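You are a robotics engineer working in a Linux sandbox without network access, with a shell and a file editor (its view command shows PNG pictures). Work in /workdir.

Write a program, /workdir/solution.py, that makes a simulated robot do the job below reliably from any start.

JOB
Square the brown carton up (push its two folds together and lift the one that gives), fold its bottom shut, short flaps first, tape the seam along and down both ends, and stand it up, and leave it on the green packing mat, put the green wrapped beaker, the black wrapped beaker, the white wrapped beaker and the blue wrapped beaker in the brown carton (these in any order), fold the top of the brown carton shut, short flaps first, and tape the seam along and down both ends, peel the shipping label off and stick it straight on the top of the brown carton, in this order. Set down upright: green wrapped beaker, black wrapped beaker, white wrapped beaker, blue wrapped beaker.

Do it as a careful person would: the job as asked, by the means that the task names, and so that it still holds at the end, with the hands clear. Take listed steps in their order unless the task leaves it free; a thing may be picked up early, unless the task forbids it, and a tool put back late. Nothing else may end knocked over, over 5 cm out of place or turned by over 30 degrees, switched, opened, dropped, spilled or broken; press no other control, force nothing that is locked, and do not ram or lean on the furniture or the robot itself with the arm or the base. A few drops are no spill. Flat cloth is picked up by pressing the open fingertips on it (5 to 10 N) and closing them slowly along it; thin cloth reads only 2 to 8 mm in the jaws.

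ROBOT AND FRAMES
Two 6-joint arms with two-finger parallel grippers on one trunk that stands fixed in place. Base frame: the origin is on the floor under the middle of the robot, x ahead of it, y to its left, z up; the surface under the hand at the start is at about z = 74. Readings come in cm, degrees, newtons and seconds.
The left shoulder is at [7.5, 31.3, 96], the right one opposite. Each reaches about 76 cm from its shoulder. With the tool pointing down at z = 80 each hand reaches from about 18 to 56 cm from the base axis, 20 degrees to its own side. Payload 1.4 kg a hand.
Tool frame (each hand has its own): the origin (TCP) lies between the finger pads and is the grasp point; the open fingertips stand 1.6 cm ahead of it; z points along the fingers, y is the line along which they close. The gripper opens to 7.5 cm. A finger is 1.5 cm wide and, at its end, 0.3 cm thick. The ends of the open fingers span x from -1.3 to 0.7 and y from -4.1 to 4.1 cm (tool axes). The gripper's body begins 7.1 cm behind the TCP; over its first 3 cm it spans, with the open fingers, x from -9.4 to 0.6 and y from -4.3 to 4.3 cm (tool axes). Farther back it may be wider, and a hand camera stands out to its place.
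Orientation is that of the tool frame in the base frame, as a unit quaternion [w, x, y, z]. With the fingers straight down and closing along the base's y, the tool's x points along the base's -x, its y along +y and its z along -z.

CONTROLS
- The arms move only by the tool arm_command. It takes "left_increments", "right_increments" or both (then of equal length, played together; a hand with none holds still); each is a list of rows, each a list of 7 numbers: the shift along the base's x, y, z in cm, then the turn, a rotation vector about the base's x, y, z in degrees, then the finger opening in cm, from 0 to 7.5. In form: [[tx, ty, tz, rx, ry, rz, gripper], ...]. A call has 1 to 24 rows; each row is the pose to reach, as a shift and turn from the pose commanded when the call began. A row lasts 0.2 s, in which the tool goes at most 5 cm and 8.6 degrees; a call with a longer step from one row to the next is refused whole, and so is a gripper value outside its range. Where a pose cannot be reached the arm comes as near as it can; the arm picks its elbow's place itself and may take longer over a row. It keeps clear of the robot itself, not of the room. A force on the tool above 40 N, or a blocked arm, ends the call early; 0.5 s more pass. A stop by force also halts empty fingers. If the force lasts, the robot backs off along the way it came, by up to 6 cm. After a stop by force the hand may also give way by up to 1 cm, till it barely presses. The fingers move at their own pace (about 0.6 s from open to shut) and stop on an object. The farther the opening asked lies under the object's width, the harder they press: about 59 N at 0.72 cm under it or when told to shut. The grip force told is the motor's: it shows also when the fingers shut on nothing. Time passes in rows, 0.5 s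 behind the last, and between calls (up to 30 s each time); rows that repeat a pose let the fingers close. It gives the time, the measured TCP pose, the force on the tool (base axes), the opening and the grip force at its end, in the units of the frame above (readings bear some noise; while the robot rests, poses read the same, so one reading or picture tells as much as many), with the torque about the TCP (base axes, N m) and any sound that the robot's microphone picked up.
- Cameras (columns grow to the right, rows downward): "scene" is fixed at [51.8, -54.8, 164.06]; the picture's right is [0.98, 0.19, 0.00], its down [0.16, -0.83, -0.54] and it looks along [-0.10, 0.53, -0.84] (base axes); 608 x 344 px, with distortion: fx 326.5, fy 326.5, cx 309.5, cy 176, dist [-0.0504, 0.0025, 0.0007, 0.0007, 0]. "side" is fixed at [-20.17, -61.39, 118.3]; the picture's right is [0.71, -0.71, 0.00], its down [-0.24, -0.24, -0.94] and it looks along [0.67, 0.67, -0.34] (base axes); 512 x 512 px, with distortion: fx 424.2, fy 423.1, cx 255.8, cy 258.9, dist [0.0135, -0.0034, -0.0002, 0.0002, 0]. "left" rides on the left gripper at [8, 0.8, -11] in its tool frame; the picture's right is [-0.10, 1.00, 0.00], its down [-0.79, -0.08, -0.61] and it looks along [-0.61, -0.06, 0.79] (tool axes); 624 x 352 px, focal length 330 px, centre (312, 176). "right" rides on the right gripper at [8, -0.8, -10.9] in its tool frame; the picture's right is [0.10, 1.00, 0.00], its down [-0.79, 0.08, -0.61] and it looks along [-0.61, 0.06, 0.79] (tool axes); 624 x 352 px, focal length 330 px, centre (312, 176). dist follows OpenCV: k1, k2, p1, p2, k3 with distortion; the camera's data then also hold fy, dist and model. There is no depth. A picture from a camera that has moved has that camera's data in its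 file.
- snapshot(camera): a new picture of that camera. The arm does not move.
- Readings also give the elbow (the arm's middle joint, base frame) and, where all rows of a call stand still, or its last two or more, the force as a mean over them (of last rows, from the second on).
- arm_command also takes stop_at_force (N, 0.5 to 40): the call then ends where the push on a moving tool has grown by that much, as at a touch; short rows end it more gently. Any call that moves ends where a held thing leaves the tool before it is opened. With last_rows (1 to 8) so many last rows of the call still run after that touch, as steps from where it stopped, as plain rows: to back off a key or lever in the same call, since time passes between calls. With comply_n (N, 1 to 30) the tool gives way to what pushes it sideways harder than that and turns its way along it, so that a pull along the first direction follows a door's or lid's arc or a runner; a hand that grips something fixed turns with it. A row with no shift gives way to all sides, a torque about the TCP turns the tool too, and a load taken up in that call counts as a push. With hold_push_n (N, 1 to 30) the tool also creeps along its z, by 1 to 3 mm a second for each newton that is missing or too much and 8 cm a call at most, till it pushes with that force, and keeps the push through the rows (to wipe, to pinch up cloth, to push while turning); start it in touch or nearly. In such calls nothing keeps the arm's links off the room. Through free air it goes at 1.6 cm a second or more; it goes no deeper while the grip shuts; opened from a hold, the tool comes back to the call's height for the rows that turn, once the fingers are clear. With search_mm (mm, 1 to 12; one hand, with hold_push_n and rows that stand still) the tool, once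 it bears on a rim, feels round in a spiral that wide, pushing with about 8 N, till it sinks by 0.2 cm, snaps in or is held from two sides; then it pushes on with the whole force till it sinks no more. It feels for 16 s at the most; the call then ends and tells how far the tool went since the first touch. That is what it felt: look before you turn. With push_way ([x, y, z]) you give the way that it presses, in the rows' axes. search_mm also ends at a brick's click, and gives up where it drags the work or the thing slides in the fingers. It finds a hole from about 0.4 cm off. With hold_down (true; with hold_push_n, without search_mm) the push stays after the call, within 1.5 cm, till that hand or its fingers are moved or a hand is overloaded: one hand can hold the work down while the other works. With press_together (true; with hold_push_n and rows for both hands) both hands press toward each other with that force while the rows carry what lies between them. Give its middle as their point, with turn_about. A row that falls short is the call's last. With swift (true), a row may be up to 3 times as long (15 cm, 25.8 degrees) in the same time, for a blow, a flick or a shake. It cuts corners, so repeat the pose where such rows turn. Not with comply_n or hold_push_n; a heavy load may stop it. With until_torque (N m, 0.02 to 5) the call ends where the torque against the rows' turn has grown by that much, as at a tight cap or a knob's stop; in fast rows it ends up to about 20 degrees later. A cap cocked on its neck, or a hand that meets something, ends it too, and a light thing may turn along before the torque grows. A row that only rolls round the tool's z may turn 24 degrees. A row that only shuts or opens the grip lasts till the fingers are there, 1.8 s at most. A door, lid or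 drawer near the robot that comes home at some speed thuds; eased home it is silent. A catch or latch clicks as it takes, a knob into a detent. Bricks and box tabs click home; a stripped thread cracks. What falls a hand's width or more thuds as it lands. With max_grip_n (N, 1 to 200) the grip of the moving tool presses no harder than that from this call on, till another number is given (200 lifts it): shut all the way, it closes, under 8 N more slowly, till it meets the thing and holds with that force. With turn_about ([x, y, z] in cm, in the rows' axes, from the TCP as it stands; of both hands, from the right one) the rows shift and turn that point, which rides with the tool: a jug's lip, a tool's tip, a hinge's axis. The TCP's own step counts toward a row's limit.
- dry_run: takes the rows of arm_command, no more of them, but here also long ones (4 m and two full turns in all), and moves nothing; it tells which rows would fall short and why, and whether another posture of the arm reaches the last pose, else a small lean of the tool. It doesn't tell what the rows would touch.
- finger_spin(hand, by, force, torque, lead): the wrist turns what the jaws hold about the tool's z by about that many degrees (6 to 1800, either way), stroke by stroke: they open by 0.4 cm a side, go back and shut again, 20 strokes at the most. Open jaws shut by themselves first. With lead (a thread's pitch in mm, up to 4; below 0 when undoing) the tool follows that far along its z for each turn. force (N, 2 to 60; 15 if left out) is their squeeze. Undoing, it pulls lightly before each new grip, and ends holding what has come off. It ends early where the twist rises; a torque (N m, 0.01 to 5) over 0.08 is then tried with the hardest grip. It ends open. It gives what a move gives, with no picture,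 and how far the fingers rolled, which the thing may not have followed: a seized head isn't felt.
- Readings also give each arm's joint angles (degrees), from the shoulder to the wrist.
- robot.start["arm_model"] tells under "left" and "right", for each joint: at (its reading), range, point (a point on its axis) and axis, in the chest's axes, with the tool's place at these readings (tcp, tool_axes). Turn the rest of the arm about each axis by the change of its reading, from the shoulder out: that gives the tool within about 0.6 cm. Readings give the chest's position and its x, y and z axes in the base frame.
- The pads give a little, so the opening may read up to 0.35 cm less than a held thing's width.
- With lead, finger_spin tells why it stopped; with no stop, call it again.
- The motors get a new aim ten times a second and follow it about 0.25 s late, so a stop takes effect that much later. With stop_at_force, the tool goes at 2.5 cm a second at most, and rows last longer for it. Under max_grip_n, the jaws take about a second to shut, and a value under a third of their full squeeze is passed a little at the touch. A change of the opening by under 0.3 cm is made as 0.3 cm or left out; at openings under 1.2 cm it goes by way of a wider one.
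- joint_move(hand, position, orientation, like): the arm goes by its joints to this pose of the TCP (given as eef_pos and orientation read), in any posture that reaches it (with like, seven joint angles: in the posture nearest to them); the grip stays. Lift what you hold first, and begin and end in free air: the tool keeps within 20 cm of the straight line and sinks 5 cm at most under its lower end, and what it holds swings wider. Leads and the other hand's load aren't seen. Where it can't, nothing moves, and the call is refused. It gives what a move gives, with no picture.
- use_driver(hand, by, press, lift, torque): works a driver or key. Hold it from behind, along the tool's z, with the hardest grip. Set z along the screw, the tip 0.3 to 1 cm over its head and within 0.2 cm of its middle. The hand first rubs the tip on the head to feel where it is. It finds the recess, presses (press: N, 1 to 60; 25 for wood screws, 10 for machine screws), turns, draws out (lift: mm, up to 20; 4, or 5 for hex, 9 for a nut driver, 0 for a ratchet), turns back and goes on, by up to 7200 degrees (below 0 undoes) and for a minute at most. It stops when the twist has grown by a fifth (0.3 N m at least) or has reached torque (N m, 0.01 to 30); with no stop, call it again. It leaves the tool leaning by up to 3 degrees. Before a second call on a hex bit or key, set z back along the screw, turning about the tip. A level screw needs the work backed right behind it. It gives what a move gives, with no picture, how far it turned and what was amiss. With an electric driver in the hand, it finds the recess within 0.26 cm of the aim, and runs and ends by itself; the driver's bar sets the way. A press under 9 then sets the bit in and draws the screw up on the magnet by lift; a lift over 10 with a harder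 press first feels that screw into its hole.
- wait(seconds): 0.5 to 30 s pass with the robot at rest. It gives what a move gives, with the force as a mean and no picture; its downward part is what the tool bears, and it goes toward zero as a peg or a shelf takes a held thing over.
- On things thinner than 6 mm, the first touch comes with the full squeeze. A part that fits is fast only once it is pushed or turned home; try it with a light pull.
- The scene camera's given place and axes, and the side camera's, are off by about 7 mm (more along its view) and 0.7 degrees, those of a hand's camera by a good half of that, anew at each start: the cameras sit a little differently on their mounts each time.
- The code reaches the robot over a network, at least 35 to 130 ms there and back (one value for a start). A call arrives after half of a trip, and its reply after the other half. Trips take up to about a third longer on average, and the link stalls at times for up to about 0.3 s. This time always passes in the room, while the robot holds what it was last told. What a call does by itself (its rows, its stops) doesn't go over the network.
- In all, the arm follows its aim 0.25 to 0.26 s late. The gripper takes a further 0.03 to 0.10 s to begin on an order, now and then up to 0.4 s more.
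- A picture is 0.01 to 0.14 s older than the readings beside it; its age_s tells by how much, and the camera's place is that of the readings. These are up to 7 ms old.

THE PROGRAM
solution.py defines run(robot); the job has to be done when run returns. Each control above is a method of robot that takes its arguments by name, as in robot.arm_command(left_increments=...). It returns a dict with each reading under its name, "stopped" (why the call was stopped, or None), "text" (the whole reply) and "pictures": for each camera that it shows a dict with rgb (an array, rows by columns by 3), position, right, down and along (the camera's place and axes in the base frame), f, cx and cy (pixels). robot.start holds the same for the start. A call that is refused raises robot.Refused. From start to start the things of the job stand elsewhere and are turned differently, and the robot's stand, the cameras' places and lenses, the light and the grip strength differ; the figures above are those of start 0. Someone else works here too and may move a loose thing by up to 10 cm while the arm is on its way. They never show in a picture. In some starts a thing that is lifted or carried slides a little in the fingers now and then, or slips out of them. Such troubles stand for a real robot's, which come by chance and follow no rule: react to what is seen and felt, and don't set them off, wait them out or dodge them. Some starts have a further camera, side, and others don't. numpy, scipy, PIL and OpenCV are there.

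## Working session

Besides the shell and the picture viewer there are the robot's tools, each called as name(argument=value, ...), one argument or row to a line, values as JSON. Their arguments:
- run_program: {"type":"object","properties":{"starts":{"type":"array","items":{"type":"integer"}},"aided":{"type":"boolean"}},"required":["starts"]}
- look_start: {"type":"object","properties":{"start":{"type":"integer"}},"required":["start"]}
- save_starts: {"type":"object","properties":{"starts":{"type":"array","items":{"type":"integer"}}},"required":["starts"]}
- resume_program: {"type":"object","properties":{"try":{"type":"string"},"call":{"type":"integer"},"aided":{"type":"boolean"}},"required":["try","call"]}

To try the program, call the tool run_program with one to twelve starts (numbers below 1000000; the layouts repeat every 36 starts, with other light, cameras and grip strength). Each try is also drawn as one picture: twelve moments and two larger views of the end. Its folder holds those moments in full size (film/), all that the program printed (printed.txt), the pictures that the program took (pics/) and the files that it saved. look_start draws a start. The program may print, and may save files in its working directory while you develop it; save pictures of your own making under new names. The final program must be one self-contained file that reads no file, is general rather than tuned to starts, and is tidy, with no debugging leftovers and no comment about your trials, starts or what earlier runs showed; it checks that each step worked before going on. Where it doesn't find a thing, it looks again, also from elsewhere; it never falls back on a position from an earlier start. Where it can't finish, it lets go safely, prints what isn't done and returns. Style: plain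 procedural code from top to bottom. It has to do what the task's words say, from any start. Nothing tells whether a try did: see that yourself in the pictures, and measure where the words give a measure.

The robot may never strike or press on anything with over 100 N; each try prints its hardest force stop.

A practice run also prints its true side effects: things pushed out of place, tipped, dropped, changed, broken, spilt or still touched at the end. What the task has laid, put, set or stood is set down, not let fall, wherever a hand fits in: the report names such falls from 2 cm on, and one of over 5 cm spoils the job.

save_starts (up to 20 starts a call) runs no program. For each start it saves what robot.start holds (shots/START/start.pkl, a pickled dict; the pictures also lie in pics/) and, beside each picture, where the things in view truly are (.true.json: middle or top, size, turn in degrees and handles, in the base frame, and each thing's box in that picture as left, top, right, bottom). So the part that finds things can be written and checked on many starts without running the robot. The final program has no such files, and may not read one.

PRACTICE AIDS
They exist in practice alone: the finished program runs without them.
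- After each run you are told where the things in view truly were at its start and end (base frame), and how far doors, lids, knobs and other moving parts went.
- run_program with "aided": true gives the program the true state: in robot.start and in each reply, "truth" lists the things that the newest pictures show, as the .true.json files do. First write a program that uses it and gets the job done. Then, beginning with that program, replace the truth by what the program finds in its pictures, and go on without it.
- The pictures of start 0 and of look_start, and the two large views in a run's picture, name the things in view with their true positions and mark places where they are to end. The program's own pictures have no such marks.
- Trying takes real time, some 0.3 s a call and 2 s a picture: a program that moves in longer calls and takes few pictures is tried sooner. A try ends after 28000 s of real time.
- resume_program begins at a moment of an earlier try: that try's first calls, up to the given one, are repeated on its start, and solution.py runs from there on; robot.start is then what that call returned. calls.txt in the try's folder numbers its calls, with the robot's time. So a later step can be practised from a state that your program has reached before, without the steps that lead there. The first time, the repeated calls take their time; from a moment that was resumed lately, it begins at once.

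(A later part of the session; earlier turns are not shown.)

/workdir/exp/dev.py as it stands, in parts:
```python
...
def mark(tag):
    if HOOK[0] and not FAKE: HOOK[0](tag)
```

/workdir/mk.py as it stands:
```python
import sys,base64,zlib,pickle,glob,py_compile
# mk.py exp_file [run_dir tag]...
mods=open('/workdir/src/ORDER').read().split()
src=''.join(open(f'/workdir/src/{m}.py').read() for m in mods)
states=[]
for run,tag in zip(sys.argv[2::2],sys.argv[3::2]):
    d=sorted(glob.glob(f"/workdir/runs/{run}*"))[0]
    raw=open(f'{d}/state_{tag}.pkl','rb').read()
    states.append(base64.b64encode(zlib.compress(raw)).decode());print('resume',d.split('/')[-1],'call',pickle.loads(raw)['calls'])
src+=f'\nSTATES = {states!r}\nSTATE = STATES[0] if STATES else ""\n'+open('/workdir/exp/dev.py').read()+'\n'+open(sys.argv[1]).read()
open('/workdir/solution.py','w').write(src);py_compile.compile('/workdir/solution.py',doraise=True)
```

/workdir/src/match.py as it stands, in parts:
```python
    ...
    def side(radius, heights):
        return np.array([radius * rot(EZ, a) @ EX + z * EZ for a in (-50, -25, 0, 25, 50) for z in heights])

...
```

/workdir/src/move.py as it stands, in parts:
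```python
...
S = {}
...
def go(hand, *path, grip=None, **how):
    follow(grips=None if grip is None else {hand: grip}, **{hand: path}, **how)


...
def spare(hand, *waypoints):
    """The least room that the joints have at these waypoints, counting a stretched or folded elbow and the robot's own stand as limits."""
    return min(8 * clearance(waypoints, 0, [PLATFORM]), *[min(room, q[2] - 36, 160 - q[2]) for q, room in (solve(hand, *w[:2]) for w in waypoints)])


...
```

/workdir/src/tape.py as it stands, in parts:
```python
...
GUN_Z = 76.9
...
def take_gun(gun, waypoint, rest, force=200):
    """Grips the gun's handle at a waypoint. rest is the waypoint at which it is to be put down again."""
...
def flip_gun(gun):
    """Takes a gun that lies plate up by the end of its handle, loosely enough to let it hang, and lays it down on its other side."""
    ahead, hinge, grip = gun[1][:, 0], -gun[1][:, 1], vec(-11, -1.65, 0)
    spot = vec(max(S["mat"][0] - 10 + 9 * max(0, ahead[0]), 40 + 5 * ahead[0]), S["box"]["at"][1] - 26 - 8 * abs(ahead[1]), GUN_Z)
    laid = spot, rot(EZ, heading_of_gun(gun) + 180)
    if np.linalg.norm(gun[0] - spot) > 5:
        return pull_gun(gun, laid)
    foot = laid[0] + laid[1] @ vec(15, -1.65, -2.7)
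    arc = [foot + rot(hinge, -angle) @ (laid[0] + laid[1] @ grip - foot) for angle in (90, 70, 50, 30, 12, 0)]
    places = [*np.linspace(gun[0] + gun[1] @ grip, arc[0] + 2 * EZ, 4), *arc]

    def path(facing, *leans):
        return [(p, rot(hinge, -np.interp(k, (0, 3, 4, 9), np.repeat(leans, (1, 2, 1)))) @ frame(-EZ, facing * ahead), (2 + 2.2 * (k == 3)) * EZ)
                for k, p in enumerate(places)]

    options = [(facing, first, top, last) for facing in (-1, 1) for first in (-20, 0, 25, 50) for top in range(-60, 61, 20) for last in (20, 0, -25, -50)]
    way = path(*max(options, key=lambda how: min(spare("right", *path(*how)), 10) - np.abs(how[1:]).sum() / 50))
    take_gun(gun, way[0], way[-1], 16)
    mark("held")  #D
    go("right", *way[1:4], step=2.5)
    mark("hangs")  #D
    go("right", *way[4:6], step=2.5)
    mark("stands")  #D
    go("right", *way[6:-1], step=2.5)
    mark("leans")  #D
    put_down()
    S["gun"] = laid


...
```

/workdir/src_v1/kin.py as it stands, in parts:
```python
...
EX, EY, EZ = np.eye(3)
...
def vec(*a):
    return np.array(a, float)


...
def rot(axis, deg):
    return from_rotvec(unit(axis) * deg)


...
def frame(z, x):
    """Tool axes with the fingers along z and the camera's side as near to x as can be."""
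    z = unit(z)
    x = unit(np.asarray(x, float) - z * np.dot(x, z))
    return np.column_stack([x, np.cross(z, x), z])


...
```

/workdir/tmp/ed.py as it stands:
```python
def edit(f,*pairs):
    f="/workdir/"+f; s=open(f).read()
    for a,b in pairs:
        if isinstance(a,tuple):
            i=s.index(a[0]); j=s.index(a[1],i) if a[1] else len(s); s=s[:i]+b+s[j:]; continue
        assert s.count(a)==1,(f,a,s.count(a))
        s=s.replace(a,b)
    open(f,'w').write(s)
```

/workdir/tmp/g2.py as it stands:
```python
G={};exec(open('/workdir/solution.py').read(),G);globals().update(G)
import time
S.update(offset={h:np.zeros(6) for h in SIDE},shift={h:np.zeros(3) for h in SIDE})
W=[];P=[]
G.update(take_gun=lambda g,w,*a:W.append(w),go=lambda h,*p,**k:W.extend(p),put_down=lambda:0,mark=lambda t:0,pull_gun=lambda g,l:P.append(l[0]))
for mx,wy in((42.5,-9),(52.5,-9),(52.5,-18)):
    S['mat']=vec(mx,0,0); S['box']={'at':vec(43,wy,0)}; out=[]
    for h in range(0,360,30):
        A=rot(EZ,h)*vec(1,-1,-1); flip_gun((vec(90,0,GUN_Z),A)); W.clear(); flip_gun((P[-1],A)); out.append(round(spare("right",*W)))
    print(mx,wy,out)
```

View /workdir/tmp/m.png

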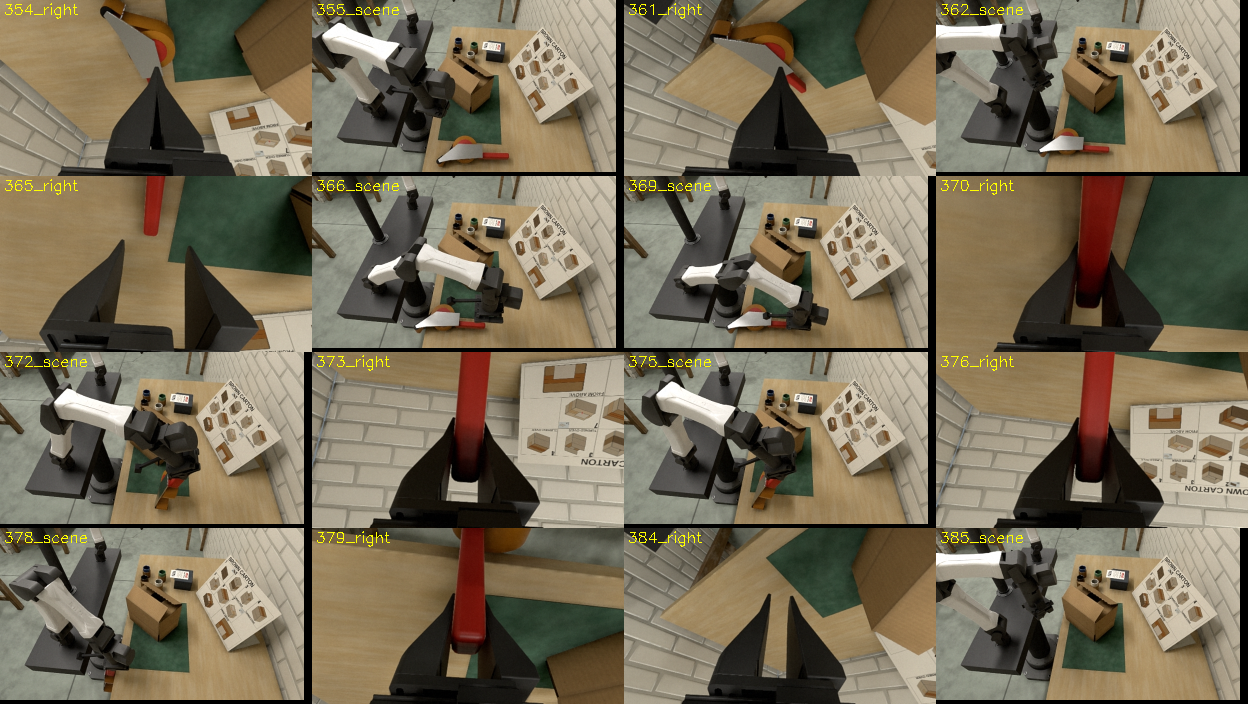

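```bash
cd /workdir && cat > tmp/e1.py <<'EOF'
exec(open('tmp/ed.py').read())
edit('src/tape.py',(('    spot = vec(max(S["mat"][0] - 10','    laid = spot'),'''    spot = vec(max(S["mat"][0] - 6 + 5 * max(0, ahead[0]), 42 + 3 * ahead[0]), S["box"]["at"][1] - 26 - 8 * abs(ahead[1]), GUN_Z)
'''),(('    arc = [foot','    mark("held")'),'''    arc = [foot + rot(hinge, -angle) @ (laid[0] + laid[1] @ grip - foot) for angle in (78, 62, 46, 30, 12, 0)]
    places = [*np.linspace(gun[0] + gun[1] @ grip, arc[0] + 3 * EZ, 4), arc[0] + 3 * EZ, *arc]

    def path(facing, first, top, last):
        leans = np.interp(range(len(places)), (0, 3, 4, 10), (first, top + 18, top - 18, last))
        return [(p, rot(hinge, -lean) @ frame(-EZ, facing * ahead), 2.5 * EZ) for p, lean in zip(places, leans)]

    options = [(facing, first, top, last) for facing in (-1, 1) for first in (-20, 0, 25, 50) for top in range(-60, 61, 15) for last in (20, 0, -25, -50)]
    way = path(*max(options, key=lambda how: min(spare("right", *path(*how)), 10) - np.abs(how[1:]).sum() / 50))
    take_gun(gun, way[0], way[-1], 12)
'''),('''    go("right", *way[4:6], step=2.5)
    mark("stands")  #D
    go("right", *way[6:-1], step=2.5)''','''    go("right", *way[4:6], step=1.5, turn=4)
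    mark("stands")  #D
    go("right", *way[6:-1], step=2)'''),('''and lays it down on its other side."""''','''and lays it down on its other side.

    While it hangs, the hand tilts, so that the grip's friction takes it past plumb."""'''))
EOF
python3 tmp/e1.py && python3 mk.py exp/e33.py 093_start8 s3 089_start6 s7 && python3 tmp/g2.py
```

```text
resume 093_start8 call 217
resume 089_start6 call 518
42.5 -9 [12, 14, -5, 18, 16, 19, 21, 15, 11, -7, 13, 10]
52.5 -9 [7, 15, -15, 16, 23, 23, 23, 15, 3, -17, 10, 3]
52.5 -18 [-22, 10, -22, -2, 1, 5, 10, -16, -9, -4, -22, -22]
```

```bash
cd /workdir && python3 mk.py exp/e33.py 093_start8 s3
```

```text
resume 093_start8 call 217
```

resume_program(
  try="093_start8",
  call=292,
  aided=true,
)

```text
start 8: the program ran to its end; ended at 844 s after 73 calls; force stops 0; side effects: pc gun on the floor; picture: runs/097_start8/film.png
truly, at the start (base frame, cm): brown carton middle [48.2, -15.0, 74.4], turned -42.0 degrees; green packing mat top [47.5, -15.0, 74.2], turned -90.0 degrees; green wrapped beaker middle [32.7, 10.2, 77.6], turned -57.0 degrees; brown carton inside top [45.2, -18.3, 82.0], turned -42.0 degrees; black wrapped beaker middle [35.6, 19.8, 77.6], turned -54.0 degrees; white wrapped beaker middle [44.7, 16.7, 77.6], turned 94.0 degrees; blue wrapped beaker middle [35.8, 29.5, 77.6], turned 102.0 degrees; shipping label middle [57.6, 24.0, 81.5], turned -96.0 degrees; brown carton left bottom flap middle [39.9, -18.9, 75.0], turned to 0.0 degrees (shut 90.0, open 0.0); brown carton left wall middle [45.6, -12.6, 75.0], turned to 2.0 degrees (shut 90.0, open 0.0); brown carton front bottom flap middle [42.2, -21.5, 74.4], turned to 0.0 degrees (shut 90.0, open 0.0); brown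 carton left top flap middle [51.3, -6.3, 75.0], turned to 0.0 degrees (shut 90.0, open 0.0); label feeder middle [60.2, 23.7, 77.7], turned -96.0 degrees; brown carton front top flap middle [54.2, -8.4, 74.4], turned to 0.0 degrees (shut 90.0, open 0.0); brown carton back bottom flap middle [53.3, -31.6, 75.3], turned to 0.0 degrees (shut 90.0, open 0.0); brown carton back wall middle [59.3, -25.1, 75.3], turned to 178.0 degrees (shut 90.0, open 0.0)
truly, at the end (base frame, cm): brown carton middle [38.3, -15.0, 86.8], turned -38.0 degrees; green wrapped beaker middle [46.5, 25.9, 77.6], turned -26.0 degrees; black wrapped beaker middle [35.6, 19.8, 77.6], turned -54.0 degrees; white wrapped beaker middle [44.7, 16.7, 77.6], turned 94.0 degrees; blue wrapped beaker middle [35.8, 29.5, 77.6], turned 102.0 degrees; shipping label middle [57.6, 24.0, 81.5], turned -96.0 degrees; brown carton front bottom flap middle [40.2, -12.6, 94.2], turned to 52.9 degrees (shut 90.0, open 0.0); brown carton right bottom flap middle [49.2, -13.5, 91.6], turned to 88.8 degrees (shut 90.0, open 0.0); brown carton front top flap middle [38.4, -14.9, 78.0], turned to 1.2 degrees (shut 90.0, open 0.0); brown carton left bottom flap middle [37.4, -4.7, 91.6], turned to 88.8 degrees (shut 90.0, open 0.0); brown carton right wall middle [52.1, -15.9, 86.8], turned to 87.5 degrees (shut 90.0, open 0.0); brown carton back bottom flap middle [46.4, -5.6, 94.2], turned to 53.1 degrees (shut 90.0, open 0.0); brown carton left wall middle [34.4, -2.2, 86.8], turned to 87.5 degrees (shut 90.0, open 0.0); brown carton right top flap middle [52.1, -15.9, 78.4], turned to 0.6 degrees (shut 90.0, open 0.0); brown carton left top flap middle [34.5, -2.3, 78.4], turned to 0.7 degrees (shut 90.0, open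 0.0); brown carton back wall middle [48.2, -3.2, 86.8], turned to 92.5 degrees (shut 90.0, open 0.0)
truly, parts that move: brown carton left bottom flap turns from 90 (shut) to 0 (open) degrees: 0 at the start, 0 to 88.8 on the way, 88.8 at the end; brown carton left wall turns from 90 (shut) to 0 (open) degrees: 2 at the start, 2 to 87.5 on the way, 87.5 at the end; brown carton front bottom flap turns from 90 (shut) to 0 (open) degrees: 0 at the start, 0 to 53.2 on the way, 52.9 at the end; brown carton left top flap turns from 90 (shut) to 0 (open) degrees: 0 at the start, 0 to 0.7 on the way, 0.7 at the end; brown carton front top flap turns from 90 (shut) to 0 (open) degrees: 0 at the start, 0 to 1.2 on the way, 1.2 at the end; brown carton back bottom flap turns from 90 (shut) to 0 (open) degrees: 0 at the start, 0 to 53.2 on the way, 53.1 at the end; brown carton back wall turns from 90 (shut) to 0 (open) degrees: 178 at the start, 92.5 to 178 on the way, 92.5 at the end; brown carton right bottom flap turns from 90 (shut) to 0 (open) degrees: 88.8 at the start, 88.8 to 88.8 on the way, 88.8 at the end
```

```bash
cd /workdir && sed 's/  */ /g' runs/097_start8/printed.txt | tail -16 | cut -c1-200; python3 mk.py exp/e33.py 089_start6 s7
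```

```text
 hangs [ 53.9 -38.7 102.4] [ 0. -0. -0.8] w2.2 [50.5, -37.0, 90.1] 108 
 stands [ 54.4 -38.9 101.6] [ 0.5 -0.2 1.4] w2.2 [57.0, -37.3, 89.2] 81 
 #255 heard: thud, thud / stopped in row 19 (right hand): the held thing left the tool; the commanded pose is now the measured one
Hitch: the tape gun slipped out
 gun q0.13 [15.4 -50.6] h78 -1
 gun q0.15 [21.1 -53.1] h32 -1
 gun q0.01 [82.2 -53.7] h-165 -1
 gun q0.21 [22.2 -76.6] h-52 -1
 gun q0.16 [23.0 -52.3] h44 -1
 gun q0.08 [69.4 -79.0] h169 -1
 gun q0.01 [43.1 -25.6] h-46 -1
 gun q0.18 [19.6 4.6] h87 -1
 gun q0.12 [20.7 -52.1] h46 -1
 gun q0.09 [16.8 -53.9] h28 -1
FAILED Failed('the tape gun is not to be seen lying on the table') [('trial', 2252), ('ready_gun', 1913), ('bring_gun', 1897), ('find_gun', 1056)]
 
resume 089_start6 call 518
```

```bash
cd /workdir && cat src/ORDER && wc -l src/*.py && ls runs | tail -8 && cat src/tape.py
```

```text
kin const move see calib match find steps flaps tape beakers label job
    85 src/beakers.py
   175 src/calib.py
    10 src/const.py
   170 src/find.py
   193 src/flaps.py
   247 src/job.py
    91 src/kin.py
    63 src/label.py
   198 src/match.py
   322 src/move.py
   116 src/see.py
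   176 src/steps.py
   183 src/tape.py
  2029 total
093_start6
093_start7
093_start8
093_start9
094_start8
095_start8
096_start8
097_start8


# ---------------------------------------------------------------- the tape gun

GUN_Z = 76.9
ROLLER = vec(14.1, -4.8, 0)
GUN_MASS_AT = vec(2.0, 0, 0)
GUN_WEIGHT = 4.2


def gun_grip(along, lean, backward):
    """The tool's pose in the gun's frame, with the pads on the handle; backward has the camera on the roller's side."""
    return vec(along, -1.65, 0), frame(rot(EY, -lean) @ -EZ, EX if backward else -EX)


def holding(gun, grip, weight=1.0, force=(0, 0, 0)):
    """The waypoint that has the gun at a pose, bearing so much of its weight and pushing with the roller."""
    centre, axes = gun
    load = weight * GUN_WEIGHT * EZ
    torque = np.cross(axes @ (GUN_MASS_AT - grip[0]), load) + np.cross(axes @ (ROLLER - grip[0]), force)
    return centre + axes @ grip[0], axes @ grip[1], np.append(load + force, torque / 100)


def lifted(gun, by):
    return gun[0] + by * EZ, gun[1]


def heading_of_gun(gun):
    return np.degrees(np.arctan2(gun[1][1, 0], gun[1][0, 0]))


def between(first, last, share):
    """The pose part of the way from one pose to another."""
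    return first[0] + share * (last[0] - first[0]), from_rotvec(share * rotvec(last[1] @ first[1].T)) @ first[1]


def take_gun(gun, waypoint, rest, force=200):
    """Grips the gun's handle at a waypoint. rest is the waypoint at which it is to be put down again."""
    p, R = waypoint[:2]
    swing(right=(p - 9 * R[:, 2] + 3 * EZ, R), grips={"right": 5.5})
    confirm("tape gun", ["right"], gun_model(round(gun[1][2, 2])), gun[0], heading_of_gun(gun))
    go("right", (p - 4 * R[:, 2], R), (p, R), step=1.5)
    S["holding"] = {"name": "tape gun", "hand": "right", "rest": rest, "opening": 5.5, "width": (1.5, 2.9)}
    grip_it(force)


def turn_gun(gun, goal):
    """Carries the gun low over the table to a pose, or as far toward it as the wrist goes."""
    def option(share, grip, lean):
        way = [between(gun, goal, t) for t in np.linspace(0, share, 5)]
        return min(spare("right", *[holding(g, grip) for g in way]), 8) + 6 * share - abs(lean - 12) / 12, grip, way

    worth, grip, way = max((option(share, gun_grip(-5.5, lean, backward), lean) for share in (1, 0.6, 0.3) for backward in (False, True)
                            for lean in range(-16 if backward else 12, 49, 4)), key=lambda o: o[0])
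    if worth < 2 and np.linalg.norm(gun[0] - goal[0]) > 5:
        return pull_gun(gun, goal)
    take_gun(gun, holding(gun, grip), holding(way[-1], grip))
    go("right", *[holding(lifted(g, 1.2), grip) for g in way], step=1.5, turn=5)
    put_down()
    S["gun"] = way[-1]


def pull_gun(gun, goal):
    """Presses on the top of a gun whose handle is out of reach, and drags it toward a pose."""
    top = gun[0] + gun[1] @ vec(3.7, 0.5, 0) + 3 * EZ
    way, far = unit(goal[0] - gun[0]), min(20, np.linalg.norm(goal[0] - gun[0]))

    def pressing(ahead, up, force, lean):
        p = top + ahead * way + up * EZ
        return tip_at(p, hand_axes(azimuth("right", p), lean), force * (0.5 * way * (ahead > 0) - EZ))

    lean = best_lean("right", lambda a: [pressing(ahead, 0, 0, a) for ahead in (0, far)], 24, 16, 60)
    swing(right=pressing(0, 12, 0, lean), grips={"right": 0})
    go("right", *[pressing(*how, lean) for how in ((0, 2, 0), (0, 0, 0), (0, 0, 12), (1, 0, 12), (far, 0, 12), (far, 0, 0), (far, 12, 0))], step=2)
    S["gun"] = gun[0] + far * way, gun[1]


def flip_gun(gun):
    """Takes a gun that lies plate up by the end of its handle, loosely enough to let it hang, and lays it down on its other side.

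    While it hangs, the hand tilts, so that the grip's friction takes it past plumb."""
    ahead, hinge, grip = gun[1][:, 0], -gun[1][:, 1], vec(-11, -1.65, 0)
    spot = vec(max(S["mat"][0] - 6 + 5 * max(0, ahead[0]), 42 + 3 * ahead[0]), S["box"]["at"][1] - 26 - 8 * abs(ahead[1]), GUN_Z)
    laid = spot, rot(EZ, heading_of_gun(gun) + 180)
    if np.linalg.norm(gun[0] - spot) > 5:
        return pull_gun(gun, laid)
    foot = laid[0] + laid[1] @ vec(15, -1.65, -2.7)
    arc = [foot + rot(hinge, -angle) @ (laid[0] + laid[1] @ grip - foot) for angle in (78, 62, 46, 30, 12, 0)]
    places = [*np.linspace(gun[0] + gun[1] @ grip, arc[0] + 3 * EZ, 4), arc[0] + 3 * EZ, *arc]

    def path(facing, first, top, last):
        leans = np.interp(range(len(places)), (0, 3, 4, 10), (first, top + 18, top - 18, last))
        return [(p, rot(hinge, -lean) @ frame(-EZ, facing * ahead), 2.5 * EZ) for p, lean in zip(places, leans)]

    options = [(facing, first, top, last) for facing in (-1, 1) for first in (-20, 0, 25, 50) for top in range(-60, 61, 15) for last in (20, 0, -25, -50)]
    way = path(*max(options, key=lambda how: min(spare("right", *path(*how)), 10) - np.abs(how[1:]).sum() / 50))
    take_gun(gun, way[0], way[-1], 12)
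    mark("held")  #D
    go("right", *way[1:4], step=2.5)
    mark("hangs")  #D
    go("right", *way[4:6], step=1.5, turn=4)
    mark("stands")  #D
    go("right", *way[6:-1], step=2)
    mark("leans")  #D
    put_down()
    S["gun"] = laid


def upright_gun(roller, way, tilt):
    """The gun's pose with its roller at a point, rolling along a way, the handle ahead by an angle."""
    axes = np.column_stack([-EZ, -way, np.cross(EZ, way)]) @ rot(EZ, tilt)
    return roller - axes @ ROLLER, axes


def raising(lying, upright):
    """The track that stands the gun up between two waypoints, swinging wide of the carton."""
    ends = [np.append(reach("right", *w[:2]), w[2]) for w in (lying, upright)]
    wide = [-11 * np.sin(np.pi * t) * np.eye(12)[0] for t in np.linspace(0, 1, 7)]
    return [(part[:6], part[6:], 0) for part in np.linspace(*ends, 7) + wide]


def pinning(top, heading, force, gap=0.0, along=0.0):
    """The waypoint with the left hand's shut fingertips on the far long flap, clear of the gun's way."""
    p = top + rot(EZ, heading) @ vec(5.8, along, 0) + gap * EZ
    return tip_at(p, hand_axes(azimuth("left", p), 46, -34), -force * EZ, opening=0)


def tape_seam(top, heading, grip):
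    """Rolls the tape up the right end wall, along the seam and down the left end wall, and cuts it, while the left hand holds the carton."""
    way = rot(EZ, heading) @ EY

    def rolling(along, up, tilt, ahead=0.0, lift=0.0):
        return holding(upright_gun(top + along * way + up * EZ, way, tilt), grip, 1, ahead * way + lift * EZ)

    clear = holding(lifted(S["gun"], 6), grip)
    rising = raising(clear, rolling(-19, -3, 0))
    go("right", holding(lifted(S["gun"], 2), grip), clear, step=1.5)
    play({"right": rising})
    go("right", rolling(-15, -4, 0), rest=2)
    if abs(gun_slide(grip) - 0.2) > 1.1:
        raise Failed("the tape gun has slid in the fingers")
    S["heard"].clear()
    for force in (6.3, 7.5):
        go("right", *[rolling(-12.55, *how) for how in ((-4, 0), (-4, 0, 3), (-4, 0, force), (-1.6, 0, force, 1), (-1.5, 0, 3, 1), (-1.3, 0, 0.5, 1))], step=0.5)
        if "rip" in S["heard"]:
            break
        go("right", rolling(-14, -1.5, 0), rolling(-14, -4, 0), step=0.8)
    else:
        raise Failed("the tape does not take on the end wall")
    mark("wall")  #D
    go("right", rolling(-12.4, 0, 0, 0.5, 1), rolling(-12, 1.5, 0, 0.5, 1), step=0.6)
    mark("corner")  #D
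    go("right", rolling(-10.3, 1.6, 2, 1), step=0.6)
    go("right", rolling(-10.3, 1.2, 2, 0.5, -1), rolling(-10.3, 1.2, 2, 0.5, -6), step=0.6)
    mark("pressed")  #D
    go("right", rolling(-2.3, 1.2, 2, 0.7, -7), step=0.8)
    mark("half")  #D
    go("left", straddling(top, heading, 90), straddling(top, heading, 90, 2), pinning(top, heading, 0, 3, 3), pinning(top, heading, 0, 1.5), step=1.5)
    go("left", pinning(top, heading, 0), pinning(top, heading, 15), step=0.8)
    mark("pinned")  #D
    go("right", rolling(9.8, 1.2, 54, 0.7, -7), rolling(10.1, 1.2, 56, 0.5, -4), step=0.8, turn=3)
    mark("end")  #D
    go("right", rolling(10.3, 1.2, 56, 0.3, -0.5), rolling(11.5, 1.3, 56, 0.3), rolling(12.8, 0.8, 56, 0.3), step=0.5)
    mark("out")  #D
    go("right", rolling(12.8, 0, 56), rolling(12.6, -0.6, 56), step=0.5)
    mark("over")  #D
    go("right", rolling(12.55, -0.7, 56, -3), rolling(12.55, -0.8, 56, -6.5), step=0.6)
    mark("wall")  #D
    go("right", rolling(12.55, -4.2, 56, -6.5, -1), step=0.5)
    mark("down")  #D
    S["heard"].clear()
    for tilt in (44, 38, 32, 26):
        go("right", rolling(12.55, -4.2, tilt, -5, -0.5), step=0.6, turn=3)
        mark("tilt")  #D
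        if "snap" in S["heard"]:
            break
    go("right", rolling(13, -4.2, tilt), rolling(15, -3.7, 38), step=1)
    go("left", pinning(top, heading, 0), pinning(top, heading, 0, 8))
    swing(left=HOME)
    go("right", rolling(15, 4, 30), rolling(6, 6, 15), rolling(-16, 5, 0), rolling(-19, -3, 0))
    play({"right": rising[::-1]})
    go("right", holding(lifted(S["gun"], 3), grip))
    put_down()
```

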